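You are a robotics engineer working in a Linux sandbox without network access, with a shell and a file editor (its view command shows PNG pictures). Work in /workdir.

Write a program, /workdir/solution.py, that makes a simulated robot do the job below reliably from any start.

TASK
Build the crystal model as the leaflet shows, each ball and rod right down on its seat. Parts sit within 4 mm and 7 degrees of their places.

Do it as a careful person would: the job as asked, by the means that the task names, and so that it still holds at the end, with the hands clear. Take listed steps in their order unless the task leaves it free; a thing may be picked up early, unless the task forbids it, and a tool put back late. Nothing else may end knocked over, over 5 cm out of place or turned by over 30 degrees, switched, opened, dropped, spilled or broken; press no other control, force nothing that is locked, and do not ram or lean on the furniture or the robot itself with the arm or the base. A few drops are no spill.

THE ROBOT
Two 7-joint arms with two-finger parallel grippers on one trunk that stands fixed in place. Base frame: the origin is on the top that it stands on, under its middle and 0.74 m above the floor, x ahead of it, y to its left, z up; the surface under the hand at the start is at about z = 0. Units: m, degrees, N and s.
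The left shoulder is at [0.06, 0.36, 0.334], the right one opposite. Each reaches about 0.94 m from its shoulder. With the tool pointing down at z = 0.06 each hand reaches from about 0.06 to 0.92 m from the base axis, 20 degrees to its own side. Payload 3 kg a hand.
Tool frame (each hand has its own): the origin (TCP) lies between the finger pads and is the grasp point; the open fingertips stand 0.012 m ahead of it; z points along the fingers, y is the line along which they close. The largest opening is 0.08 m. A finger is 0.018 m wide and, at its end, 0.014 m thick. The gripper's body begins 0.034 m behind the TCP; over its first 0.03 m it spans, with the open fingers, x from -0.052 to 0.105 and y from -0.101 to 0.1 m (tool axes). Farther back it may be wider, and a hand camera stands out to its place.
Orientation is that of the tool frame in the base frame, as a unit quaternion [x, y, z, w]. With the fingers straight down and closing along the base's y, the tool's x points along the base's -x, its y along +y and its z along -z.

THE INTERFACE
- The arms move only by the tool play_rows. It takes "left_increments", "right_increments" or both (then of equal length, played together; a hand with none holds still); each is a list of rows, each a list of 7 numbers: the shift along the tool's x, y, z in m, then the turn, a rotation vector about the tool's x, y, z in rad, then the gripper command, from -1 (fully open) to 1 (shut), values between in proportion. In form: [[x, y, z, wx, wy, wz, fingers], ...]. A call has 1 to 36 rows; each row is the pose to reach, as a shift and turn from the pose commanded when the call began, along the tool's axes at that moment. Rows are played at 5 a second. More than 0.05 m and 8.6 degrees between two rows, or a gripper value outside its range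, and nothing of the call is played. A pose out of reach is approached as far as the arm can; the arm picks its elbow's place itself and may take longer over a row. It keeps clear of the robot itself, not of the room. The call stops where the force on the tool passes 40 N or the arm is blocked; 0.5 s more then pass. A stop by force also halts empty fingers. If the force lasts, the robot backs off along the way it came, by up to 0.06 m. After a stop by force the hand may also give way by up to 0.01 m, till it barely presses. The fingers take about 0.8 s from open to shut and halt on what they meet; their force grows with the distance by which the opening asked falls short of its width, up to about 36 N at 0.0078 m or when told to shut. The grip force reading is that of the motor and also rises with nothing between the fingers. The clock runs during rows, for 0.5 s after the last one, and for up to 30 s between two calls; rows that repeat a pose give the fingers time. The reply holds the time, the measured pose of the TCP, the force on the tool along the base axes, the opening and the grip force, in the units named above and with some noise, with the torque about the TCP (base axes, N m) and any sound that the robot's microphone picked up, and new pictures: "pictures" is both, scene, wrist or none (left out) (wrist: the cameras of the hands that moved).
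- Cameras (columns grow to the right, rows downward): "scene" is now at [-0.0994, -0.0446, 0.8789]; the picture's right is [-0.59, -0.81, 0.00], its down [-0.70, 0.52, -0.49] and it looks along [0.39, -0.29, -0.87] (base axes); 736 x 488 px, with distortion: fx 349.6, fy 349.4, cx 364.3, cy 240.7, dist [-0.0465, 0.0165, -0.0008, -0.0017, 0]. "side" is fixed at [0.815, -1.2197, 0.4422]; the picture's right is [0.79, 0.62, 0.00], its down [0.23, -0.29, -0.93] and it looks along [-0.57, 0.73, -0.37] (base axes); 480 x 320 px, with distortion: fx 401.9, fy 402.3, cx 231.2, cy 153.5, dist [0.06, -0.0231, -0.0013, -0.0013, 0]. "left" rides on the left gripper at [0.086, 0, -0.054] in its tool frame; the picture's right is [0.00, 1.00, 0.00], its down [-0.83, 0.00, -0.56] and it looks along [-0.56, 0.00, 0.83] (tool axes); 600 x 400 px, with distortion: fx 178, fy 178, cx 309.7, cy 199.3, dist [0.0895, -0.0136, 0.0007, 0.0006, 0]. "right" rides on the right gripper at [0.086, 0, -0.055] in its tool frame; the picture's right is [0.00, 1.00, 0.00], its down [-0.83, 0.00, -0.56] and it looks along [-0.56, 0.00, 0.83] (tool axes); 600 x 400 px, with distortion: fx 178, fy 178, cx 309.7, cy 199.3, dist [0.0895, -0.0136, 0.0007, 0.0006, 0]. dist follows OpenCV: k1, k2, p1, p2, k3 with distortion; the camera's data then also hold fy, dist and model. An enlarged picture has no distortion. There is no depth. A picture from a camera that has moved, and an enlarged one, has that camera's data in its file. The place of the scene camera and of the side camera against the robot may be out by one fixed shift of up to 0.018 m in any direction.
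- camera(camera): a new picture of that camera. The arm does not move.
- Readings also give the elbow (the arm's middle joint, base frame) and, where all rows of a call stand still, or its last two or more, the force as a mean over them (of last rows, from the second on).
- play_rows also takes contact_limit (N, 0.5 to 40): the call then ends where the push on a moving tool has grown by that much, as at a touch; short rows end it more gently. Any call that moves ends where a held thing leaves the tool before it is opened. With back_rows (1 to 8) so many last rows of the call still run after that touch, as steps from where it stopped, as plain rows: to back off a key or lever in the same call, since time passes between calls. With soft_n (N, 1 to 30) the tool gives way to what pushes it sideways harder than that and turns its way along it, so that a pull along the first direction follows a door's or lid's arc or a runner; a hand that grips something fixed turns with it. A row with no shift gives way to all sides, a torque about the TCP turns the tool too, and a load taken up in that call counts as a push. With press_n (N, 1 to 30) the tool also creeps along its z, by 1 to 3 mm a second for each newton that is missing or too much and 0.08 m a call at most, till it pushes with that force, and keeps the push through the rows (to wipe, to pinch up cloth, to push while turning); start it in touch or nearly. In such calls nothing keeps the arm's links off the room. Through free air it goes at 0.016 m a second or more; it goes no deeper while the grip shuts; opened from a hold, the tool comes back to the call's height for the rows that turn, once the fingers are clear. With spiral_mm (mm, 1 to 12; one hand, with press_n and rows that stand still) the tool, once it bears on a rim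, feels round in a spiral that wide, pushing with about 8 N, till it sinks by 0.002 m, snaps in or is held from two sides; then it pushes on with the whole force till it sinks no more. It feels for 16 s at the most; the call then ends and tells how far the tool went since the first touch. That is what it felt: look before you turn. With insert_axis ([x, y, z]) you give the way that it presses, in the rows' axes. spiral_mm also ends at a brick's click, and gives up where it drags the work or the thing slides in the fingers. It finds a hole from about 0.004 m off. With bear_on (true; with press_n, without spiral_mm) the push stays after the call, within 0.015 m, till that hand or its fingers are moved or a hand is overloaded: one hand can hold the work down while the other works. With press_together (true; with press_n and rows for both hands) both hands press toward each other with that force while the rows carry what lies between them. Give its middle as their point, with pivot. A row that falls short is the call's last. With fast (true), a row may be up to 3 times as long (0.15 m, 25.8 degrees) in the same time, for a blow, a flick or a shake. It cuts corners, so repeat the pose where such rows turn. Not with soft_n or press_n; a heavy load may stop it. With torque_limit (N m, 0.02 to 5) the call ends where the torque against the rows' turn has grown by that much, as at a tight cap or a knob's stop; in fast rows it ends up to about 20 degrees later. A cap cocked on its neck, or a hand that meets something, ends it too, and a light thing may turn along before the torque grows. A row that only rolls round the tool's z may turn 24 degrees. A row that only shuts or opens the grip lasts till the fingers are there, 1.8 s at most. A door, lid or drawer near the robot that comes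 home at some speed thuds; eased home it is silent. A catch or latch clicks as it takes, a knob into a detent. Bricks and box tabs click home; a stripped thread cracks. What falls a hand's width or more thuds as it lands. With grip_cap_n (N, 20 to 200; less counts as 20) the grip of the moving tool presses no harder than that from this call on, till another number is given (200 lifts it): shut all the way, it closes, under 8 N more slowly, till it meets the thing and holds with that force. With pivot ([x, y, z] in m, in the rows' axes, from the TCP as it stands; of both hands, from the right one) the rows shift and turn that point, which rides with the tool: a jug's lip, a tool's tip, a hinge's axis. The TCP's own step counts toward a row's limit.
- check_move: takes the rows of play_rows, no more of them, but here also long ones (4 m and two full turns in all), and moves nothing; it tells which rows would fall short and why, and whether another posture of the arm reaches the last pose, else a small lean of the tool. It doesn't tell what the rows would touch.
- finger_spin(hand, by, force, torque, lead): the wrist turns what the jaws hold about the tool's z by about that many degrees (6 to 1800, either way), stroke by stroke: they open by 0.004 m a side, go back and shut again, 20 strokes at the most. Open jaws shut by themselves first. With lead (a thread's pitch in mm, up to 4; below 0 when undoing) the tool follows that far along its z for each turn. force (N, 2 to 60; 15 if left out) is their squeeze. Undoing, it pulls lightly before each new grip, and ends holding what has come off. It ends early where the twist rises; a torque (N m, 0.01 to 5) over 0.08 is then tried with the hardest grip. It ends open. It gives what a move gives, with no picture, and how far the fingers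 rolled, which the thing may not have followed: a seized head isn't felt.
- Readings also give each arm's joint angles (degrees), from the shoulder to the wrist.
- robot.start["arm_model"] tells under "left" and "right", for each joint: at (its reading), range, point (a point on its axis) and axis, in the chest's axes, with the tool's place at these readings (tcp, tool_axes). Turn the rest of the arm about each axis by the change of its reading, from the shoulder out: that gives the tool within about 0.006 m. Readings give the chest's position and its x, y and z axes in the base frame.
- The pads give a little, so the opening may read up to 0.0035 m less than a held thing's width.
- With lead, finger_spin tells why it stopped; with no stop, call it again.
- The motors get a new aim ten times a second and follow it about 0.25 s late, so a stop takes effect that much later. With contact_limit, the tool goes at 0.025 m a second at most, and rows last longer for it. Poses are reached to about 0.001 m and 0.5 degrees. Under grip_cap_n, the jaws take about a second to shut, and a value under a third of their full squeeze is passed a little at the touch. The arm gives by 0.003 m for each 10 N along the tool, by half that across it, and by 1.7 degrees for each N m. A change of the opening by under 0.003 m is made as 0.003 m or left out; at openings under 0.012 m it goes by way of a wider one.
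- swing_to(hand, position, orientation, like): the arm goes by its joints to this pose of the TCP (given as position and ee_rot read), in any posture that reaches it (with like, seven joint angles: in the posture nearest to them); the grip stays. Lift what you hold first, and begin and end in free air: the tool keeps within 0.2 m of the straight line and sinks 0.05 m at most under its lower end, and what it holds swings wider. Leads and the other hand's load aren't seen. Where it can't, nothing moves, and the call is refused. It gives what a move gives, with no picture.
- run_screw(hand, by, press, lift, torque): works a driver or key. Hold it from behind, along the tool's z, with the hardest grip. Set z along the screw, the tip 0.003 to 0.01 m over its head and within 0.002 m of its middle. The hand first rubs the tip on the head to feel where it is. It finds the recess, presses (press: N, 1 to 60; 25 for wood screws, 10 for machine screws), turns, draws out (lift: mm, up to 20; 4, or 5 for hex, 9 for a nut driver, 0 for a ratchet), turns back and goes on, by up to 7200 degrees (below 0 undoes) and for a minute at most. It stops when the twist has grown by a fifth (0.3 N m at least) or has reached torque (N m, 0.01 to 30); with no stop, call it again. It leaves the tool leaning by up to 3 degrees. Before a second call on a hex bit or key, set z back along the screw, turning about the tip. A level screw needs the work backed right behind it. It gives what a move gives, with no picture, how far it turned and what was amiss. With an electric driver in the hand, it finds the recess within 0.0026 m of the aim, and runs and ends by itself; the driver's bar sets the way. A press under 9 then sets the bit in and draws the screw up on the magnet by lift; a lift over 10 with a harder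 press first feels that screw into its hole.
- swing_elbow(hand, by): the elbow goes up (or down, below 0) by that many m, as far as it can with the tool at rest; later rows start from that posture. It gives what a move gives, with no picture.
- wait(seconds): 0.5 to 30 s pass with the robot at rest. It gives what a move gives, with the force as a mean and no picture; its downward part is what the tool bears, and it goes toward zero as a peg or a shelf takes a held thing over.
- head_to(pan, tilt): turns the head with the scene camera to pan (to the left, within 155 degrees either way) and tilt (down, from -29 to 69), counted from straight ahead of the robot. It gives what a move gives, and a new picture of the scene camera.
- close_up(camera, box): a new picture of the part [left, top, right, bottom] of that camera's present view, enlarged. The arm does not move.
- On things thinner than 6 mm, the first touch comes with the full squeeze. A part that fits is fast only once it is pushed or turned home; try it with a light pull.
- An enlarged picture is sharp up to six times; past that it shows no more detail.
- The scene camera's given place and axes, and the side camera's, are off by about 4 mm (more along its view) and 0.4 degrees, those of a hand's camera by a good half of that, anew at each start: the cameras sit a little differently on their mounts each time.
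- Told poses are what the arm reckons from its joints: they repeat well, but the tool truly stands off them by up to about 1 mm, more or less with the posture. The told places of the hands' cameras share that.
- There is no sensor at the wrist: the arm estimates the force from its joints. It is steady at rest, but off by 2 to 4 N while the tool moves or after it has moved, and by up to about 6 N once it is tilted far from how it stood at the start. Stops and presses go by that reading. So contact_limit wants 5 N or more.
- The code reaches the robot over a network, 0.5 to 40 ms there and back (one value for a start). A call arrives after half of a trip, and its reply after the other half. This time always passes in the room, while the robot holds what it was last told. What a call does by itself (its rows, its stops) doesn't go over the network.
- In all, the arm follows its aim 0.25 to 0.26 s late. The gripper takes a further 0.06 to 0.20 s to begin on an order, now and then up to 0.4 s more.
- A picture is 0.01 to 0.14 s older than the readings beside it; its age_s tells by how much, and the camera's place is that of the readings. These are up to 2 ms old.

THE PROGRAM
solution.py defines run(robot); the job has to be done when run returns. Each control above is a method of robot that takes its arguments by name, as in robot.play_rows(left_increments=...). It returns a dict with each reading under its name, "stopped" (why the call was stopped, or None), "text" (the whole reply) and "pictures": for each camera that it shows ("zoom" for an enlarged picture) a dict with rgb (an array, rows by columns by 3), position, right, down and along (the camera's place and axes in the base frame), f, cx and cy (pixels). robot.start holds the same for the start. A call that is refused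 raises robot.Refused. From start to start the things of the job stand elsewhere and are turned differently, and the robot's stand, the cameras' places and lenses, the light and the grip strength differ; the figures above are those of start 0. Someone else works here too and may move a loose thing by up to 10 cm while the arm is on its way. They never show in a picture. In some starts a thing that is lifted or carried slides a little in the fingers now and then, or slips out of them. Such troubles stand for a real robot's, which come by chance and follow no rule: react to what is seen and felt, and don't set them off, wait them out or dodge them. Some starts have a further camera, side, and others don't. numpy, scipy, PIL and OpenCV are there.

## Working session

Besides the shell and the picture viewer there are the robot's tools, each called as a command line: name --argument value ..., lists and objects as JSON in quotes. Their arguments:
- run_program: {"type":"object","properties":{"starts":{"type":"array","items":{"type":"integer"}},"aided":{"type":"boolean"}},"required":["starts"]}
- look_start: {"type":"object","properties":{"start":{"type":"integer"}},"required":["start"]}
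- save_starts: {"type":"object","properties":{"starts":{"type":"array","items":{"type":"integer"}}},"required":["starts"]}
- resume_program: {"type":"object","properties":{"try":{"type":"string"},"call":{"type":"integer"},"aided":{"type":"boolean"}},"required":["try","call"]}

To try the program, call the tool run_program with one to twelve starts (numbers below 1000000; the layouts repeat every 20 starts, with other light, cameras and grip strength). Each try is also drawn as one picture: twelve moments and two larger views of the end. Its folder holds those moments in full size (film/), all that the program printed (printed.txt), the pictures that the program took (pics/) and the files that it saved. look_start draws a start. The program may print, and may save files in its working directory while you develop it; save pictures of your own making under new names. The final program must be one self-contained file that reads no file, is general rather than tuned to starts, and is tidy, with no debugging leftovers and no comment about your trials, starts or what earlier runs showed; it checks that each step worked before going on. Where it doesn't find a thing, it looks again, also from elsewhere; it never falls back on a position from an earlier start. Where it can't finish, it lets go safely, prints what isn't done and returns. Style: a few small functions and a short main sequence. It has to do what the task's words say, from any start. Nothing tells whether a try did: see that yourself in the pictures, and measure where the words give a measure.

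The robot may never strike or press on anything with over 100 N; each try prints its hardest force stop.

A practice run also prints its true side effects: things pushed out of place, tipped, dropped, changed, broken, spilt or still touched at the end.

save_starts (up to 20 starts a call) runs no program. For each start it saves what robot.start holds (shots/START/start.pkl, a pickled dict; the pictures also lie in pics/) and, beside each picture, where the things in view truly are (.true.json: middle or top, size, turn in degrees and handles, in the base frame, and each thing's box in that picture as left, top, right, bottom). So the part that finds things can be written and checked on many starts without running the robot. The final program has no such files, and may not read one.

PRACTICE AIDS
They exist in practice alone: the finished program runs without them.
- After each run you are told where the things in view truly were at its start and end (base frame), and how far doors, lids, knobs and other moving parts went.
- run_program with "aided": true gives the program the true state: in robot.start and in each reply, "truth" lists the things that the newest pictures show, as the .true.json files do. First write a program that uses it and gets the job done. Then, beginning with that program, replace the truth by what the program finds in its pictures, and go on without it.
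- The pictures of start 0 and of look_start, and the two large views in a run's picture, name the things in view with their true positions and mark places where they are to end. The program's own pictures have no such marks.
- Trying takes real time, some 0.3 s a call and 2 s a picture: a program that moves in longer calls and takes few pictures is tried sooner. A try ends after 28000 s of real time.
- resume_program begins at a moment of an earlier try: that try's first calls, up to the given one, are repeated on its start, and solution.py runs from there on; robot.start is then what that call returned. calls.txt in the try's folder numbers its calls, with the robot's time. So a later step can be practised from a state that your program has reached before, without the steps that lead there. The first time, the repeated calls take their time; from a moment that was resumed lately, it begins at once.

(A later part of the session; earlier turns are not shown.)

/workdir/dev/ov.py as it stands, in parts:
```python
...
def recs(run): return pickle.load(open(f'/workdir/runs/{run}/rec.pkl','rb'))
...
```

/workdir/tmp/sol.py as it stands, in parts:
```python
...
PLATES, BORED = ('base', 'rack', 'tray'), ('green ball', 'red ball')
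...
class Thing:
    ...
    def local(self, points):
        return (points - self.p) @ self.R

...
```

View /workdir/tmp/a.png

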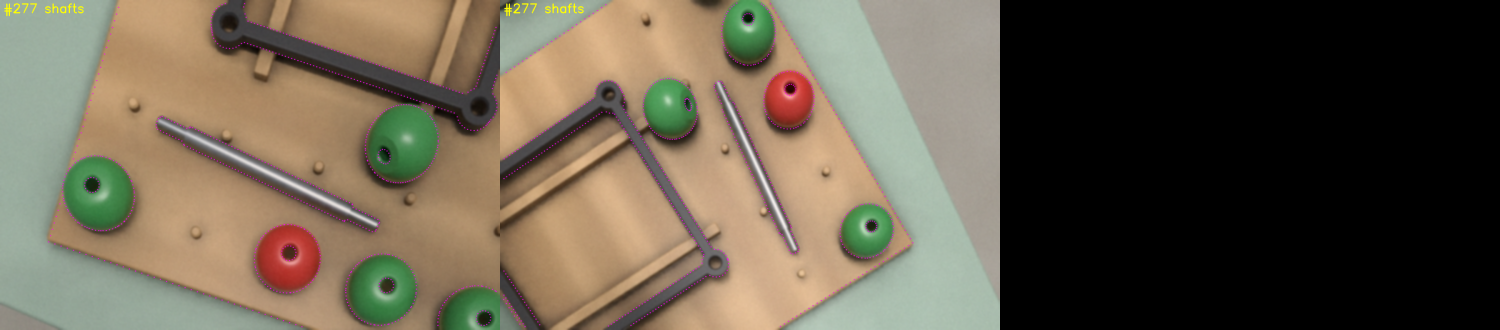

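```bash
cd /workdir; cat > tmp/t90.py <<'E'
import sys; sys.path.insert(0,'/workdir/dev')
from ov import *
for run in ['025_start120','025_start121','025_start122','025_start123','025_start126','025_start127','025_start131','022_start45']:
    R=recs(run); r=[x for x in R if x['who']=='stock'][0]; sc=[Thing(*x) for x in r['scene']]
    tray=[t for t in sc if t.kind=='tray'][0]
    P=np.array([tray.local(t.p) for t in sc if t.kind in BORED]); P=P[np.lexsort((P[:,1],np.round(P[:,0]/.03)))]
    print(run,' '.join(f'({x*1e3:.0f},{y*1e3:.0f},{z*1e3:.0f})' for x,y,z in P))
E
python3 tmp/t90.py 2>&1 | tail; cat src/c_find.py
```

```text
025_start120 (60,-109,25) (60,-55,26) (60,-1,26) (60,53,26) (60,107,25) (115,-109,25) (115,-55,26) (115,-1,25) (115,53,25) (115,108,28)
025_start121 (60,-108,27) (60,-54,26) (60,1,26) (60,55,26) (60,109,26) (115,-108,27) (115,-54,26) (115,1,26) (115,55,26) (115,109,26)
025_start122 (18,129,25) (60,-108,25) (59,-53,30) (60,0,25) (60,54,25) (115,-108,25) (115,-54,29) (115,0,24) (115,54,25) (115,108,25)
025_start123 (28,134,25) (60,-109,24) (60,-55,23) (60,-1,23) (60,54,24) (114,-109,26) (115,-55,24) (115,-1,23) (115,53,24) (114,107,25)
025_start126 (60,-109,26) (60,-55,26) (60,-1,26) (60,53,27) (60,107,25) (114,-108,27) (115,-55,26) (115,-1,26) (115,53,26) (114,107,27)
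025_start127 (60,-108,25) (59,-54,26) (60,0,25) (59,55,25) (59,108,25) (115,-108,25) (114,-53,26) (115,0,24) (115,54,25) (115,108,25)
025_start131 (60,-108,24) (59,-53,29) (60,0,24) (60,54,23) (60,108,24) (115,-108,24) (114,-54,26) (114,0,24) (115,54,24) (115,108,24)
022_start45 (59,-110,28) (60,-55,25) (60,-1,27) (60,53,24) (59,107,25) (114,-110,27) (114,-55,25) (115,-1,24) (115,53,25) (114,107,25)


# ---------------------------------------------------------------- finding things

AREA = np.array([[0.02, -1.16], [0.66, 0.1]])       # the part of the table that is searched
CELL = 0.002
WAYS = directions(2)


def contours(mask):
    return cv2.findContours(mask, cv2.RETR_EXTERNAL, cv2.CHAIN_APPROX_NONE)[0]


def ball_sights(view, colour):
    """The direction and angular radius of each round patch of that colour."""
    mask, sights = view.patches(colour), []
    for contour in contours(mask) if colour == 'blue' else ():      # its shaft cuts into the blue ball's patch
        cv2.fillConvexPoly(mask, cv2.convexHull(contour), 1)
    for contour in contours(mask):
        area, rim = cv2.contourArea(contour), view.rays(contour[view.shows(contour, 1)].astype(float))
        if area < 50 or len(rim) < 20:
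            continue
        inside = cv2.distanceTransform(cv2.drawContours(0 * mask, [contour], 0, 1, -1), cv2.DIST_L2, 5)
        while inside.max() > max(4, 0.1 * np.sqrt(area)):
            _, size, _, peak = cv2.minMaxLoc(inside)
            cv2.circle(inside, peak, int(1.5 * size), 0, -1)
            way = view.rays(np.array([peak], float))[0]
            radius = np.percentile(angle(rim, way), 100 * min(0.7, 3 * size / len(rim)))
            for slack in (0.3, 0.2, 0.12, 0.08, 0.07, 0.07):
                near = np.abs(angle(rim, way) - radius) < slack * radius
                if near.sum() > 8:
                    plane = np.linalg.lstsq(rim[near], np.ones(near.sum()), rcond=None)[0]
                    way, radius = unit(plane), np.degrees(np.arccos(min(1 - 1e-9, 1 / norm(plane))))
            sectors = np.unique(np.argmax(rim[near] @ spokes(way, 24).T, axis=1))
            if len(sectors) > 11 and all(angle(way, w) > 0.5 * r for w, r in sights):
                sights.append((way, 1.04 * radius + np.degrees(1 / view.f)))      # a ball's rim mirrors its surroundings
    return sights


def find_balls(views, colour):
    """Where balls of that colour are, each seen in at least two views."""
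    shape = SHAPES[colour]
    sights = [(v, way, shape.radius / np.sin(np.radians(radius)))
              for v in views for way, radius in ball_sights(v, colour)]
    if not sights:
        return []
    eyes, ways, ranges = (np.array(column) for column in zip(*[(v.p, way, far) for v, way, far in sights]))
    guesses = []
    for i, j in itertools.combinations(range(len(sights)), 2):
        if norm(eyes[i] - eyes[j]) > 0.03 and angle(ways[i], ways[j]) > 6:
            s, t = np.linalg.lstsq(np.c_[ways[i], -ways[j]], eyes[j] - eyes[i], rcond=None)[0]
            p = (eyes[i] + s * ways[i] + eyes[j] + t * ways[j]) / 2
            misfit = np.hypot(norm(np.cross(p - eyes, ways)) / 0.004, (norm(p - eyes) / ranges - 1) / 0.11)
            if max(misfit[i], misfit[j]) < 1 and 0.005 < p[2] < 0.215:
                guesses.append((np.maximum(1 - misfit ** 2, 0), p, [i, j]))
    found, free = [], np.ones(len(sights), bool)
    for votes, p, pair in sorted(guesses, key=lambda g: -g[0].sum()):
        if free[pair].all() and all(norm(p - t.p) > 1.5 * shape.radius for t in found):
            free &= votes == 0
            found.append(Thing(colour, p))
    return found


def aloft(points, scene):
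    """Which points lie above the table and the plates."""
    outside = [box_distance(t.local(points + 0.003 * UP), t.shape.box) > 0 for t in scene if t.kind in PLATES]
    return np.all([points[..., 2] > -0.003] + outside, axis=0)


def showing(views, points):
    return [view for view in views if view.shows(view.project(points)[0]).any()]


def shaft_contrast(views, scene, a, b):
    """How plainly both sides of a shaft show, for each pair of end points a and b."""
    points = a[:, None] + np.linspace(0.04, 0.96, 12)[:, None] * (b - a)[:, None]
    total, count = np.zeros(len(a)), 4
    for view in showing(views, points):
        side = 0.005 * unit(np.cross((b - a)[:, None], points - view.p))
        left, right = view.project(points + side)[0], view.project(points - side)[0]
        width, normal = norm(left - right), unit(left - right)
        seen = view.cover(scene)(None, points) & (norm(left[:, :1] - left[:, -1:]) > 2 * width)
        span = np.maximum(0.12 * width, 1.2)[..., None]
        plain = np.sqrt(view.contrast(left, normal, span) * view.contrast(right, normal, span))
        total, count = total + np.sum(seen * plain, axis=1), count + seen.sum(axis=1)
    return total / count


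def aim_stem(part, views, scene, ways):
    """The rod turned about its ball to those of these ways that the views bear out best."""
    scene, guesses = scene + [Thing(part.shape.colour, part.p)], []
    merit = np.mean([shaft_contrast(views, scene, part.p + low * ways, part.p + high * ways)
                     for low, high in part.shape.stems], axis=0)
    for _ in range(5):
        way = ways[merit.argmax()]
        merit[angle(ways, way) < 5] = -1
        guesses.append(part.turned(align(part.axis, way)))
    return guesses


def steel_judge(views, scene):
    """A function that tells how plainly a lying shaft shows by its tint, from 0 to 1, for each pair of end points."""
    covers = {view: view.cover(scene) for view in views}

    def plainness(ends):
        spans = np.diff(ends, axis=1)
        points = ends[:, :1] + np.linspace(0.01, 0.99, 14)[:, None] * spans
        total, count = np.zeros(len(ends)), 1 + 0.8 * len(views)
        for view in showing(views, points):
            side = np.cross(unit(spans), unit(points - view.p))
            tints = [view.sample(view.steel, view.project(points + r * unit(side))[0]) for r in (-0.007, -0.002, 0.002, 0.007)]
            rise = np.maximum(np.minimum(*tints[1:3]) - np.maximum(*tints[::3]), 0)
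            seen = covers[view](None, points, alone=True) * norm(side) ** 2
            total, count = total + np.sum(seen * np.tanh(rise / 0.045), axis=1), count + seen.sum(axis=1)
        return total / count * aloft(points - 0.005 * UP, scene).mean(axis=1)

    return plainness


def steel_spots(views, scene):
    """Points low over the table at which most views show a narrow patch of steel that the scene doesn't explain."""
    (x0, y0), (x1, y1) = AREA
    grid = np.mgrid[x0:x1:0.005, y0:y1:0.005, 0.007:0.1:0.005].reshape(3, -1).T
    grid, total, count = grid[aloft(grid, scene)], 0, 1
    for view in views:
        ridges = cv2.morphologyEx(view.steel, cv2.MORPH_TOPHAT, np.ones((int(view.f / 20),) * 2))
        seen = view.cover(scene)(None, grid, alone=True)
        total, count = total + seen * (view.sample(ridges, view.project(grid)[0]) > 0.045), count + seen
    return grid[total > 0.55 * count]


def rod_ends(middles, ways):
    return middles[..., None, :] + SHAPES['corner rod'].foot * np.stack([-ways, ways], axis=-2)


def hone_rod(ends, plainness):
    """The ends of a corner rod, moved to where it shows best nearby."""
    scatter = np.random.default_rng(0).normal(size=(500, 2, 2)) * (np.arange(500) > 0)[:, None, None]
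    for spread in np.geomspace(0.006, 0.0005, 7):
        tries = ends + spread * scatter @ spokes(unit(ends[1] - ends[0]), 4)[:2]
        a, b = tries[plainness(tries).argmax()]
        tries = rod_ends((a + b) / 2 + np.linspace(-8, 8, 61)[:, None] * spread * unit(b - a), unit(b - a))
        ends = tries[plainness(tries).argmax()]
    return ends


def find_rod(views, scene, near=None):
    """The plainest corner rod that lies or leans anywhere, or near the given one; or None."""
    plainness, honed = steel_judge(views, scene), []
    if near:
        guesses = rod_ends(near.p[None], near.axis)
    else:
        spots = steel_spots(views, scene)
        a, b = spots[np.random.default_rng(0).permutation(cKDTree(spots).query_pairs(0.1, output_type='ndarray'))[:30000].T]
        guesses = rod_ends((a + b) / 2, unit(a - b))[norm(a - b) > 0.03]
    guesses = guesses[np.argsort(-plainness(guesses))]
    while len(guesses) and len(honed) < 5:
        honed.append(hone_rod(guesses[0], plainness))
        guesses = guesses[norm(guesses.mean(axis=1) - guesses[0].mean(axis=0)) > 0.02]
    merit = plainness(np.reshape(honed, (-1, 2, 3)))
    if merit.max(initial=0) < 0.5:
        return None
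    a, b = sorted(honed[merit.argmax()], key=lambda end: end[2])
    rod = Thing('corner rod', (a + b) / 2, align(UP, b - a))
    sunk = (rod.moved(-drop * UP) for drop in np.arange(0.003, -0.005, -0.0005))     # it seems higher than it is
    return next((t for t in sunk if aloft(t.beads()[:, :3] - 0.008 * UP, scene).all()), rod)


def bore_contrast(part, views, scene, ways, held):
    """How plainly the mouth of a ball's bore shows, for each of these ways that the bore may run.
    It is dark, unless the ball is held up and something pale shows through."""
    total, count, around, colour = 0, 0.7, spokes(ways, 8), part.shape.colour
    for view in views:
        glow = np.dstack([view.log[..., 1 if colour == 'green' else 0], view.tint(colour)])
        facing = ways @ unit(view.p - part.p)
        mouth = part.p + 0.0158 * np.sign(facing)[:, None] * ways
        seen = np.clip((np.abs(facing) - 0.3) / 0.3, 0, 1) * view.cover(scene + [part])(part, mouth)
        inner, outer = (view.sample(glow, view.project(mouth[:, None] + r * around)[0]) for r in (0.0022, 0.0058))
        darker, paler = np.moveaxis(outer - inner, -1, 0)
        plain = np.clip(np.sort(darker + 0.7 * held * np.maximum(paler, 0), axis=1)[:, :6], -0.5, 0.8).mean(axis=1)
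        total, count = total + seen * plain, count + seen
    return total / count


def aim_bore(part, views, scene, ways, held=False):
    """The ball turned to the one of these ways in which its bore shows best, and how well it does."""
    merit = bore_contrast(part, views, scene, ways, held)
    return part.turned(align(part.axis, ways[merit.argmax()])), merit.max()


def identify(ball, views, scene, doubt=0.15):
    """The part that a coloured ball belongs to, as it lies among the other things of the scene; or None.
    A red ball counts as a stemmed one unless a bore shows more plainly than the doubt."""
    if fit([ball], views, scene + [ball], 0.003, 0) < 0.3 or not aloft(ball.p - 0.012 * UP, scene):
        return None
    upright = Thing({'green': 'green ball', 'red': 'red ball', 'blue': 'centre rod'}[ball.kind], ball.p)
    if not upright.shape.stems:
        bored, plain = aim_bore(upright, views, scene, WAYS[WAYS[:, 2] >= 0])
        if plain > doubt or ball.kind == 'green':
            part = upright if angle(bored.axis, UP) < 12 else bored
            fit([part], views, scene + [part], 0.002, 4 * (part is bored))
            return part
        upright.kind = 'stemmed ball'
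    tips = ball.p - upright.shape.foot * WAYS
    resting = aloft(tips, scene) & (tips[:, 2] < 0.065) & (WAYS[:, 2] > (-0.3 if ball.kind == 'red' else 0))
    guesses = aim_stem(upright, views, scene, WAYS[resting]) if resting.any() else []
    shares = {guess: fit([guess], views, scene + [guess], 0.002, 4) for guess in guesses}
    if tips[0, 2] > -0.004:
        shares[upright] = fit([upright], views, scene + [upright], 0.002, 0) + 0.08
    return max(shares, key=shares.get, default=None)


def plan_edges(views, z, tone):
    """The edges of that tone as they lie in the level plane at height z: a map of capped gradients."""
    x, y = (np.arange(low, high, CELL) for low, high in AREA.T)
    grid = np.stack([*np.meshgrid(x, y), np.full((len(y), len(x)), z)], axis=-1)
    total, count = 0, 0.5
    for view in views:
        uv = view.project(grid)[0]
        plan = cv2.GaussianBlur(view.sample(view.tint(tone), uv), (0, 0), 0.8)
        slope = np.dstack(np.gradient(plan)[::-1])
        seen = view.shows(uv, 6)[..., None]
        total, count = total + seen * slope / (norm(slope)[..., None] + 0.03), count + seen
    return (total / count).astype('f4')


def square_guesses(edges, rectangles, count=3):
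    """The best places and turns for nested rectangles (half length, half width, 1 if the tone lies inside else -1)."""
    half = int(max(np.hypot(x, y) for x, y, _ in rectangles) / CELL) + 2
    padded = cv2.copyMakeBorder(edges, half, half, half, half, cv2.BORDER_CONSTANT)
    best, yaws = np.zeros(edges.shape[:2]), np.zeros(edges.shape[:2])
    for yaw in np.arange(0, 90 if rectangles[0][0] == rectangles[0][1] else 180, 2.0):
        template, R = np.zeros((2 * half + 1, 2 * half + 1, 2), 'f4'), turn('z', yaw)[:2, :2]
        for x, y, sign in rectangles:
            corners = np.array([(-x, -y), (x, -y), (x, y), (-x, y)]) @ R.T / CELL + half
            for a, b in zip(corners, np.roll(corners, -1, axis=0)):
                u, v = np.round(np.linspace(a, b, 200)).astype(int).T
                template[v, u] = sign * unit(b - a)[::-1] * [-1, 1]
        merit = cv2.matchTemplate(padded, template, cv2.TM_CCORR) / np.sum(template ** 2)
        best, yaws = np.maximum(best, merit), np.where(merit > best, yaw, yaws)
    for _ in range(count):
        _, _, _, (u, v) = cv2.minMaxLoc(best)
        yield AREA[0] + CELL * np.array([u, v]), yaws[v, u]
        cv2.circle(best, (u, v), 4, 0, -1)


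def find_square(views, kind, scene, known=None):
    """Find the base, the rack or the tray, first where it is known to have stood; or None."""
    def match(plate):
        return fit([plate], views, scene, (0.004, 0.004, 0.0007), (0, 0, 2), 0.005)

    if known and match(known) > 0.5:
        return known
    rim, tone, _ = SHAPES[kind].marks[0]
    guesses = [Thing(kind, np.r_[xy, 0], turn('z', (yaw + 90) % 180 - 90))
               for xy, yaw in square_guesses(plan_edges(views, rim[2, 2], tone), [(*rim[2, :2], 1)])]
    shares = {guess: match(guess) for guess in guesses + [known] * bool(known)}
    return max((guess for guess in shares if shares[guess] > 0.35), key=shares.get, default=None)


def find_frame(views, scene):
    """Find the frame on its rails, or else lying level or aslant at another height; or None."""
    found = []
    for z in (0.021, 0.004, 0.012, 0.03, 0.04, 0.05, 0.135, 0.15, 0.16, 0.17, 0.18):
        for xy, yaw in square_guesses(plan_edges(views, z + 0.002, 'dark'), [(0.074, 0.074, 1), (0.066, 0.066, -1)], 2):
            frame = Thing('frame', np.r_[xy, z], turn('z', yaw))
            tilt = 5 if found else 0.05
            share = [fit([frame], views, scene, (0.004, 0.004, tilt / 500), (tilt, tilt, 2), r) for r in (0.008, 0.003)][-1]
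            if share > (0.75 if found else 0.6):
                return frame
            found.append((share, frame))
    share, frame = max(found, key=lambda pair: pair[0])
    return frame if share > 0.5 else None
```

```bash
cd /workdir; python3 dev/sum.py 025 120 121 123 125 126 127 128 131 | grep -v "SECOND\|SHAFTS" | cut -c1-170
```

```text
025_start120 elb -0.09  |S gr re gr gr gr ce st st 
   [ 272  335.2] SABOTAGE row 8 of 32
   [ 273  344.3] TROUBLE in carry : the stemmed ball slipped out of the fingers
   #108 S {} built 8 ['stemmed ball (369.0 -354.2 17.8) tilt 83 head -70 ']
   [ 320  421.7] TOOK stemmed ball cpu 5.2 posture [  0.31   0.22   0.08 -86.58  -0.27   0.51   0.  ] load (-0.3 -0.0 8.2) tilt -55 roll 10 TOSPARE
   ?#113 
   [ 345  440.8] (1.4) TROUBLE in put : the stemmed ball had to be set down on the way
   |S st 
   [ 417  536.9] SABOTAGE row 0 of 29
   [ 418  545.0] TROUBLE in carry : the stemmed ball slipped out of the fingers
   |S st co 
   [ 525  684.5] SABOTAGE row 4 of 36
   [ 526  694.3] TROUBLE in carry : the corner rod slipped out of the fingers
   |S co 
   [ 585  782.9] TROUBLE none: STRESS PASSED
   [ 585  782.9] END cpu 145
025_start121 elb -0.1  
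   #2 S {'stemmed ball': 1} built 0 []
   #3 S {} built 0 ['stemmed ball (331.3 -56.5 21.2) tilt 75 head 22 ']
   [  83  167.1] SABOTAGE row 7 of 36
   [  84  176.7] TROUBLE in carry : the green ball slipped out of the fingers
   #8 S {} built 0 ['green ball (341.1 -805.1 27.3) tilt 60 head -106 ', 'stemmed ball (331.4 -54.4 17.2) tilt 78 head 24 ']
   gr re gr gr gr ce 
   [ 300  469.5] TOOK stemmed ball cpu 2.7 posture [  0.41  47.87   0.07 -21.08  -0.     0.93   0.  ] load (-0.3 0.0 8.2) tilt -30 roll -0 TOSPARE
   [ 321  486.5] (0.9) TROUBLE in put : the stemmed ball had to be set down on the way
   #100 S {} built 6 ['green ball (340.2 -804.9 27.9) tilt 61 head -106 ']
   [ 367  557.0] SABOTAGE row 7 of 25
   [ 368  564.5] TROUBLE in carry : the stemmed ball slipped out of the fingers
   #105 S {} built 6 ['green ball (340.4 -804.8 27.1) tilt 61 head -106 ', 'stemmed ball (263.5 -467.0 40.0) tilt 66 head -141 ']
   [ 419  662.4] TOOK stemmed ball cpu 16.4 posture [  0.25 -17.28   0.09  57.15  -0.     0.3   -0.  ] load (47.7 -1.1 17.1) tilt 101 roll -1 SNATCH
   [ 424  675.3] TROUBLE in set_down : the stemmed ball had to be laid down on the way
   #111 S {} built 6 ['green ball (340.9 -806.3 27.4) tilt 60 head -105 ', 'stemmed ball (161.1 -781.6 28.1) tilt 83 head -151 ']
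   [ 470  754.6] TOOK stemmed ball cpu 4.7 posture [  0.43 -76.8    0.08 -80.42   0.14   0.28  -0.  ] load (0.3 -0.0 8.0) tilt -55 roll 11 TOSPARE
   ?#119 
   [ 480  767.4] TROUBLE in put : the stemmed ball has swung in the fingers
   [ 490  772.8] TROUBLE in put : the rack is not where it was
   #127 S {'stemmed ball': 1} built 6 ['green ball (340.9 -806.1 27.6) tilt 61 head -106 ']
   #128 S {} built 6 ['green ball (340.8 -806.1 27.7) tilt 61 head -106 ']
   [ 554  884.5] TROUBLE in put : the rack is not where it was
   #135 S {'stemmed ball': 1} built 6 ['green ball (341.1 -806.6 27.7) tilt 61 head -106 ']
   #136 S {} built 6 ['green ball (340.9 -806.5 27.7) tilt 61 head -106 ']
   [ 612  987.4] TROUBLE in set_down : the stemmed ball had to be laid down on the way
   #140 S {} built 6 ['green ball (340.9 -806.3 27.3) tilt 61 head -106 ', 'stemmed ball (316.8 -866.5 26.7) tilt 80 head -78 ']
   [ 658 1058.4] TOOK stemmed ball cpu 2.3 posture [  0.57 -63.15   0.08 -24.65  -0.06   0.81   0.  ] load (0.1 0.0 3.7) tilt -37 roll 8 TOSPARE
   [ 680 1077.6] (1.4) TROUBLE in put : the stemmed ball had to be set down on the way
   #157 S {} built 6 ['green ball (341.0 -806.4 27.3) tilt 61 head -106 ']
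   st st st 
   [ 818 1240.0] SABOTAGE row 3 of 22
   [ 819 1246.9] TROUBLE in carry : the stemmed ball slipped out of the fingers
   #204 S {'stemmed ball': 1} built 9 ['green ball (341.2 -806.6 27.3) tilt 62 head -106 ']
   #205 S {} built 9 ['green ball (340.9 -806.4 27.2) tilt 62 head -106 ', 'stemmed ball (206.9 -85.7 19.9) tilt 91 head 168 ']
   [ 906 1392.4] TOOK stemmed ball cpu 13.2 posture [ 0.31 62.32  0.07 67.02  0.04  0.84 -0.  ] load (-0.2 -0.0 3.8) tilt -35 roll 43 SNATCH
   [ 912 1411.7] TROUBLE in set_down : the stemmed ball had to be laid down on the way
   #211 S {} built 9 ['green ball (341.0 -806.4 27.4) tilt 61 head -106 ', 'stemmed ball (321.4 -868.6 26.7) tilt 76 head -68 ']
   [ 958 1481.9] TOOK stemmed ball cpu 2.1 posture [  0.58 -62.93   0.08  -0.22   0.2    0.71   0.  ] load (0.5 0.0 7.8) tilt -42 roll -0 TOSPARE
   [ 980 1503.2] (0.3) TROUBLE in put : the stemmed ball had to be set down on the way
   #228 S {} built 9 ['green ball (341.0 -806.2 27.8) tilt 62 head -106 ']
   st co 
   [1090 1649.8] SABOTAGE row 9 of 36
   [1091 1659.5] TROUBLE in carry : the corner rod slipped out of the fingers
   #262 S {} built 11 ['green ball (341.1 -806.4 27.2) tilt 61 head -106 ', 'corner rod (286.3 -303.1 35.6) tilt 88 head 113 ']
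   [1141 1767.6] TOOK corner rod cpu 25.9 posture [  0.2   31.29   0.17 148.95  -0.01  -0.63   0.  ] load (22.6 0.0 34.7) tilt -36 roll -0 TOSPARE
   [1162 1780.2] (0.8) TROUBLE in put : the corner rod had to be set down on the way
   #280 S {} built 11 ['green ball (341.0 -806.3 27.6) tilt 61 head -106 ', 'corner rod (285.8 -303.1 36.7) tilt 87 head 113 ']
   [1212 1879.2] TOOK corner rod cpu 24.6 posture [ 0.28 52.54  0.17 47.82  0.01  0.21 -0.  ] load (-7.9 0.0 40.3) tilt 12 roll 0 TOSPARE
   [1233 1891.5] (0.7) TROUBLE in put : the corner rod had to be set down on the way
   #298 S {} built 11 ['green ball (341.0 -806.2 27.6) tilt 62 head -107 ', 'corner rod (286.4 -304.2 33.8) tilt 89 head 113 ']
   [1282 1975.8] TOOK corner rod cpu 4.5 posture [ 0.23 23.93  0.09 88.42 -0.    0.83  0.  ] load (20.3 0.0 38.1) tilt -42 roll 0 TOSPARE
   [1303 1991.4] (1.2) TROUBLE in put : the corner rod had to be set down on the way
   #314 S {} built 11 ['green ball (341.0 -806.3 27.7) tilt 61 head -106 ']
   co 
   [1365 2073.7] TROUBLE none: STRESS PASSED
   [1365 2073.7] END cpu 461
025_start123 elb -0.06  |S 
   [  42   71.5] SABOTAGE row 4 of 24
   [  43   78.8] TROUBLE in carry : the green ball slipped out of the fingers
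   #6 S {} built 0 ['green ball (362.7 -611.1 19.0) tilt 42 head 24 ']
   gr gr re gr gr ce 
   [ 252  330.4] SABOTAGE row 9 of 28
   [ 253  338.8] TROUBLE in carry : the stemmed ball slipped out of the fingers
   #85 S {} built 6 ['stemmed ball (245.9 -461.9 37.8) tilt 78 head -164 ']
   [ 300  425.0] TOOK stemmed ball cpu 10.2 posture [  0.27 -17.12   0.09  34.34  -0.01   0.19   0.  ] load (73.5 0.9 13.4) tilt 94 roll 1 SNATCH
   [ 305  437.3] TROUBLE in set_down : the stemmed ball had to be laid down on the way
   #91 S {} built 6 ['stemmed ball (358.1 -809.6 33.0) tilt 76 head -121 ']
   [ 348  526.7] TOOK stemmed ball cpu 19.6 posture [  0.52 -51.62   0.08 111.72  -0.     0.01  -0.  ] load (48.0 1.2 -5.4) tilt 78 roll 1 SNATCH
   [ 353  534.2] TROUBLE in set_down : the stemmed ball had to be laid down on the way
   #96 S {} built 6 ['red ball (409.1 -855.6 26.9) tilt 46 head 175 ', 'stemmed ball (378.6 -740.4 25.2) tilt 86 head -103 ']
   [ 402  615.0] TOOK stemmed ball cpu 3.9 posture [  0.5  -49.77   0.08 125.12   0.32   0.02  -0.  ] load (-0.4 -0.0 7.8) tilt 84 roll 2 TOSPARE
   [ 423  632.5] (1.5) TROUBLE in put : the stemmed ball had to be set down on the way
   #113 S {} built 6 ['red ball (408.6 -856.0 26.7) tilt 53 head 178 ']
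   st st st 
   [ 567  821.2] SABOTAGE row 9 of 27
   [ 568  829.6] TROUBLE in carry : the stemmed ball slipped out of the fingers
   #160 S {} built 9 ['stemmed ball (429.5 -522.7 17.1) tilt 82 head 91 ', 'red ball (408.9 -855.8 26.4) tilt 55 head 178 ']
   [ 623  926.0] TOOK stemmed ball cpu 2.5 posture [  0.4  -23.09   0.07 114.14  -0.01   0.8   -0.  ] load (-0.4 0.0 7.7) tilt -36 roll -0 TOSPARE
   [ 644  941.2] (0.8) TROUBLE in put : the stemmed ball had to be set down on the way
   #177 S {} built 9 ['red ball (409.2 -856.2 25.8) tilt 46 head 173 ']
   st co 
   [ 762 1116.2] SABOTAGE row 3 of 36
   [ 763 1126.0] TROUBLE in carry : the corner rod slipped out of the fingers
   #210 S {} built 11 ['red ball (409.1 -855.7 26.7) tilt 46 head 175 ']
   co 
   [ 833 1234.3] TROUBLE none: STRESS PASSED
   [ 833 1234.3] END cpu 245
025_start125 elb -0.07  |S gr gr re gr 
   [ 145  199.3] SABOTAGE row 1 of 8
   [ 146  203.4] TROUBLE in put : the green ball slipped out of the fingers
   |S gr ce 
   [ 246  319.1] SABOTAGE row 10 of 24
   [ 247  326.8] TROUBLE in carry : the stemmed ball slipped out of the fingers
   #87 S {} built 6 ['stemmed ball (271.8 -418.2 37.7) tilt 83 head -161 ']
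   [ 291  405.4] TOOK centre rod cpu 14.4 posture [  0.28 -27.98   0.2   27.98  -0.     0.21   0.  ] load (-8.6 0.0 43.5) tilt 12 roll -0 TOSPARE
   [ 317  422.1] (0.6) TROUBLE in put : the centre rod had to be set down on the way
   #103 S {} built 5 ['stemmed ball (271.9 -418.6 37.4) tilt 73 head -162 ']
   [ 360  487.1] TOOK stemmed ball cpu 3.4 posture [  0.23 -15.12   0.09  -1.26  -0.17   0.53  -0.  ] load (0.4 -0.0 8.4) tilt 107 roll -37 SNATCH
   [ 365  498.6] TROUBLE in set_down : the stemmed ball had to be laid down on the way
   #109 S {} built 5 ['stemmed ball (367.9 -683.9 24.9) tilt 84 head 122 ']
   ce 
   [ 440  612.3] TOOK stemmed ball cpu 20.9 posture [  0.44 -46.43   0.08 124.88  -0.02  -0.14  -0.  ] load (-0.2 0.0 3.8) tilt -90 roll 42 SNATCH
   [ 445  620.7] TROUBLE in set_down : the stemmed ball had to be laid down on the way
   #128 S {} built 6 ['stemmed ball (381.7 -680.1 26.5) tilt 81 head 91 ']
   [ 488  699.8] TOOK stemmed ball cpu 4.0 posture [  0.45 -44.38   0.08 126.48  -0.21   0.49   0.  ] load (-0.2 -0.0 7.5) tilt -54 roll 6 TOSPARE
   [ 521  722.0] (13.0,1.9) TROUBLE in put : the stemmed ball had to be set down on the way
   |S st st 
   [ 621  842.8] SABOTAGE row 3 of 32
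   [ 622  852.0] TROUBLE in carry : the stemmed ball slipped out of the fingers
   #184 S {} built 8 ['stemmed ball (485.4 -258.6 17.6) tilt 82 head -74 ']
   [ 662  915.9] TOOK stemmed ball cpu 3.0 posture [  0.44  12.56   0.07 -86.08   0.     0.74   0.  ] load (-0.7 0.0 7.8) tilt -42 roll 0 TOSPARE
   [ 696  940.3] (12.9,1.7) TROUBLE in put : the stemmed ball had to be set down on the way
   |S st st 
   [ 797 1066.9] SABOTAGE row 4 of 27
   [ 798 1075.0] TROUBLE in carry : the corner rod slipped out of the fingers
   #242 S {} built 10 ['corner rod (130.8 -125.2 6.1) tilt 89 head 57 ']
   [ 837 1140.6] TOOK corner rod cpu 2.9 posture [  0.28  71.41   0.07 -14.3   -0.     0.41   0.  ] load (29.4 0.0 24.8) tilt -66 roll 0 TOSPARE
   [ 858 1156.5] (0.3) TROUBLE in put : the corner rod had to be set down on the way
   |S co 
   [ 914 1229.0] TROUBLE none: STRESS PASSED
   [ 914 1229.0] END cpu 264
025_start126 elb -0.06  |S gr gr re gr gr ce st 
   [ 236  283.0] SABOTAGE row 6 of 16
   [ 237  288.9] TROUBLE in carry : the stemmed ball slipped out of the fingers
   #94 S {} built 7 ['stemmed ball (281.5 -342.6 41.7) tilt 87 head -167 ']
   [ 280  363.2] TOOK stemmed ball cpu 11.9 posture [  0.23   4.7    0.1  -14.48   0.01   0.34   0.  ] load (0.1 -0.0 4.1) tilt 102 roll -22 SNATCH
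   [ 285  375.8] TROUBLE in set_down : the stemmed ball had to be laid down on the way
   #99 S {} built 7 ['stemmed ball (335.2 -671.7 26.7) tilt 83 head 112 ']
   [ 327  441.4] TOOK stemmed ball cpu 3.3 posture [  0.41 -48.23   0.08 146.27  -0.08   0.58  -0.  ] load (-0.1 -0.0 8.2) tilt -49 roll 12 TOSPARE
   [ 360  463.6] (13.2,1.9) TROUBLE in put : the stemmed ball had to be set down on the way
   |S st st 
   [ 460  579.1] SABOTAGE row 2 of 20
   [ 461  585.6] TROUBLE in carry : the stemmed ball slipped out of the fingers
   |S st 
   [ 530  675.3] SABOTAGE row 5 of 27
   [ 531  683.6] TROUBLE in carry : the corner rod slipped out of the fingers
   |S co 
   [ 587  760.0] TROUBLE none: STRESS PASSED
   [ 587  760.0] END cpu 153
025_start127 elb -0.07 {'the right forearm leant on something, up to 4 N'} |S gr gr 
   [  90  128.9] SABOTAGE row 11 of 21
   [  91  135.4] TROUBLE in carry : the red ball slipped out of the fingers
   #30 S {} built 2 ['red ball (405.0 -650.6 17.9) tilt 32 head -86 ']
   re gr gr ce 
   [ 246  319.9] SABOTAGE row 9 of 29
   [ 247  328.4] TROUBLE in carry : the stemmed ball slipped out of the fingers
   #85 S {} built 6 ['stemmed ball (477.5 -580.7 17.4) tilt 83 head 131 ']
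   [ 285  389.5] TOOK stemmed ball cpu 3.4 posture [  0.47 -27.94   0.07 167.63   0.05   0.28  -0.  ] load (-0.2 0.0 3.3) tilt -67 roll -8 TOSPARE
   [ 306  403.6] (1.4) TROUBLE in put : the stemmed ball had to be set down on the way
   #101 S {} built 5 ['centre rod (307.1 -534.6 111.9) tilt 9 head -143 ']
   [ 350  471.7] TOOK centre rod cpu 1.9 posture [  0.3  -36.22   0.2   73.27  -0.     0.15   0.  ] load (-11.5 0.0 42.7) tilt 18 roll -0 TOSPARE
   [ 376  486.4] (0.7) TROUBLE in put : the centre rod had to be set down on the way
   |S ce st 
   [ 482  600.6] SABOTAGE row 0 of 12
   [ 483  605.8] TROUBLE in carry : the stemmed ball slipped out of the fingers
   |S st st st co co 
   [ 674  818.9] SABOTAGE row 6 of 17
   [ 675  824.4] TROUBLE in carry : the corner rod slipped out of the fingers
   #224 S {} built 12 ['corner rod (343.0 -406.5 31.2) tilt 88 head 81 ']
   [ 718  899.3] TOOK corner rod cpu 5.2 posture [  0.29  -2.29   0.09 -96.19  -0.     0.18   0.  ] load (-32.9 0.0 5.0) tilt 96 roll -0 TOSPARE
   [ 739  917.9] (0.8) TROUBLE in put : the corner rod had to be set down on the way
   |S 
   [ 773  968.5] TOOK stemmed ball cpu 3.8 posture [  0.27 -20.85   0.16  52.93  -0.05   0.26  -0.  ] load (0.2 0.0 2.7) tilt 18 roll -0 TOSPARE
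   [ 794  982.5] (1.2) TROUBLE in put : the stemmed ball had to be set down on the way
   |S st ?#272 co 
   [ 884 1085.9] TROUBLE none: STRESS PASSED
   [ 884 1085.9] END cpu 235
025_start128 elb -0.08  |S gr gr re gr gr ce 
   [ 204  247.8] SABOTAGE row 7 of 27
   [ 205  256.1] TROUBLE in carry : the stemmed ball slipped out of the fingers
   #80 S {} built 6 ['stemmed ball (301.7 -521.1 38.5) tilt 98 head -127 ']
   [ 247  315.8] TOOK centre rod cpu 5.1 posture [  0.32 -30.55   0.2   40.24   0.     0.21   0.  ] load (-8.8 0.0 43.8) tilt 12 roll 0 TOSPARE
   [ 273  329.9] (0.6) TROUBLE in put : the centre rod had to be set down on the way
   #96 S {} built 5 ['stemmed ball (301.9 -521.1 38.7) tilt 84 head -128 ']
   [ 314  392.0] TOOK stemmed ball cpu 5.7 posture [  0.29 -33.51   0.09  43.89  -0.     0.36  -0.  ] load (-0.0 0.0 4.2) tilt 101 roll -39 SNATCH
   [ 319  403.4] TROUBLE in set_down : the stemmed ball had to be laid down on the way
   #101 S {} built 5 ['stemmed ball (412.0 -730.7 25.2) tilt 84 head 117 ']
   ce 
   [ 392  496.4] TROUBLE in take : a move was stopped: stopped in row 7 (right hand): the force on the tool changed by as much as was asked; the commanded pose now lies o
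   #118 S {} built 6 ['stemmed ball (411.7 -730.5 25.1) tilt 84 head 117 ']
   [ 429  558.1] TROUBLE in take : a move was stopped: stopped in row 7 (right hand): the force on the tool changed by as much as was asked; the commanded pose now lies o
   #121 S {} built 6 ['stemmed ball (411.4 -730.4 25.8) tilt 90 head 115 ']
   [ 466  623.2] TROUBLE in take : a move was stopped: stopped in row 7 (right hand): the force on the tool changed by as much as was asked; the commanded pose now lies o
   #124 S {} built 6 ['stemmed ball (411.5 -730.1 25.6) tilt 84 head 117 ']
   [ 505  711.2] TOOK stemmed ball cpu 25.7 posture [  0.51 -46.45   0.08 115.49  -0.2    0.02   0.  ] load (-0.3 0.0 8.0) tilt -69 roll 44 SNATCH
   [ 510  719.9] TROUBLE in set_down : the stemmed ball had to be laid down on the way
   #129 S {} built 6 ['stemmed ball (427.5 -784.0 25.4) tilt 83 head 84 ']
   [ 548  797.3] TOOK stemmed ball cpu 22.3 posture [  0.59 -51.55   0.08 -38.45  -0.     0.    -0.  ] load (36.4 2.2 2.8) tilt 82 roll 3 SNATCH
   [ 553  805.1] TROUBLE in set_down : the stemmed ball had to be laid down on the way
   #134 S {} built 6 ['stemmed ball (449.9 -696.7 25.8) tilt 82 head 71 ']
   [ 591  881.6] TOOK stemmed ball cpu 20.2 posture [  0.52 -40.92   0.08 -30.11  -0.01   0.     0.  ] load (-0.2 0.0 4.4) tilt 81 roll 38 SNATCH
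   [ 597  895.3] TROUBLE in set_down : the stemmed ball had to be laid down on the way
   #139 S {} built 6 ['stemmed ball (398.0 -910.6 27.7) tilt 83 head -124 ']
   [ 637  967.1] TOOK stemmed ball cpu 5.9 posture [  0.65 -58.77   0.08 -80.82  -0.36   0.3    0.  ] load (0.2 -0.0 8.9) tilt -60 roll 5 TOSPARE
   [ 671  995.0] (13.0,1.8) TROUBLE in put : the stemmed ball had to be set down on the way
   |S st 
   [ 741 1085.6] SABOTAGE row 5 of 11
   [ 742 1090.3] TROUBLE in carry : the stemmed ball slipped out of the fingers
   #181 S {} built 7 ['stemmed ball (371.2 -463.7 37.3) tilt 84 head -98 ']
   [ 785 1171.3] TOOK stemmed ball cpu 18.5 posture [  0.33 -18.45   0.1   59.11   0.01   0.51   0.  ] load (-6.2 0.0 9.2) tilt 114 roll -41 SNATCH
   [ 791 1185.2] TROUBLE in set_down : the stemmed ball had to be laid down on the way
   #186 S {} built 7 ['stemmed ball (432.4 -747.3 25.1) tilt 86 head 91 ']
   [ 830 1260.8] TOOK stemmed ball cpu 18.1 posture [  0.54 -46.16   0.08  95.07  -0.02  -0.34  -0.  ] load (-0.5 -0.0 4.0) tilt -105 roll 41 SNATCH
   [ 835 1267.8] TROUBLE in set_down : the stemmed ball had to be laid down on the way
   #191 S {} built 7 ['stemmed ball (411.6 -729.9 25.0) tilt 77 head 97 ']
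   [ 874 1327.2] TOOK stemmed ball cpu 3.1 posture [  0.51 -45.93   0.08 135.93   0.12   0.92  -0.  ] load (0.1 0.0 7.5) tilt -30 roll 9 TOSPARE
   [ 907 1349.0] (12.3,1.4) TROUBLE in put : the stemmed ball had to be set down on the way
   |S st st st 
   [1039 1493.5] SABOTAGE row 8 of 12
   [1040 1498.5] TROUBLE in carry : the corner rod slipped out of the fingers
   |S 
   [1072 1540.8] TOOK corner rod cpu 3.4 posture [  0.23 -23.54   0.2   23.42  -0.     0.42  -0.  ] load (-15.8 0.0 38.7) tilt 24 roll -0 TOSPARE
   ?#271 
   [1096 1565.8] (0.3) TROUBLE in put : the corner rod had to be set down on the way
   |S co 
   [1149 1627.9] TROUBLE none: STRESS PASSED
   [1149 1627.9] END cpu 425
025_start131 elb -0.07  |S gr ?#19 
   [  70  105.0] SABOTAGE row 11 of 22
   [  71  112.7] TROUBLE in carry : the red ball slipped out of the fingers
   |S re gr gr gr ce 
   [ 245  312.8] SABOTAGE row 3 of 31
   [ 246  321.9] TROUBLE in carry : the stemmed ball slipped out of the fingers
   #88 S {} built 6 ['stemmed ball (505.9 -461.0 17.2) tilt 84 head -126 ']
   [ 284  379.3] TOOK stemmed ball cpu 3.2 posture [  0.46 -12.7    0.08  66.35   0.01  -0.28  -0.  ] load (0.2 0.0 9.2) tilt 66 roll -0 TOSPARE
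   [ 329  408.6] (10.1,10.3,2.5) TROUBLE in put : the stemmed ball had to be set down on the way
   |S st st st 
   [ 457  547.5] SABOTAGE row 1 of 29
   [ 458  556.2] TROUBLE in carry : the stemmed ball slipped out of the fingers
   |S ?#171 st 
   [ 529  638.5] SABOTAGE row 8 of 33
   [ 530  647.7] TROUBLE in carry : the corner rod slipped out of the fingers
   #189 S {} built 10 ['corner rod (370.7 -314.7 29.9) tilt 89 head 117 ']
   [ 569  719.5] TOOK corner rod cpu 5.4 posture [  0.33   1.3    0.09 -64.51  -0.     0.94   0.  ] load (16.7 0.0 40.6) tilt -36 roll 0 TOSPARE
   [ 590  737.0] (0.4) TROUBLE in put : the corner rod had to be set down on the way
   |S ?#218 co 
   [ 648  816.3] TROUBLE none: STRESS PASSED
   [ 648  816.3] END cpu 187
```

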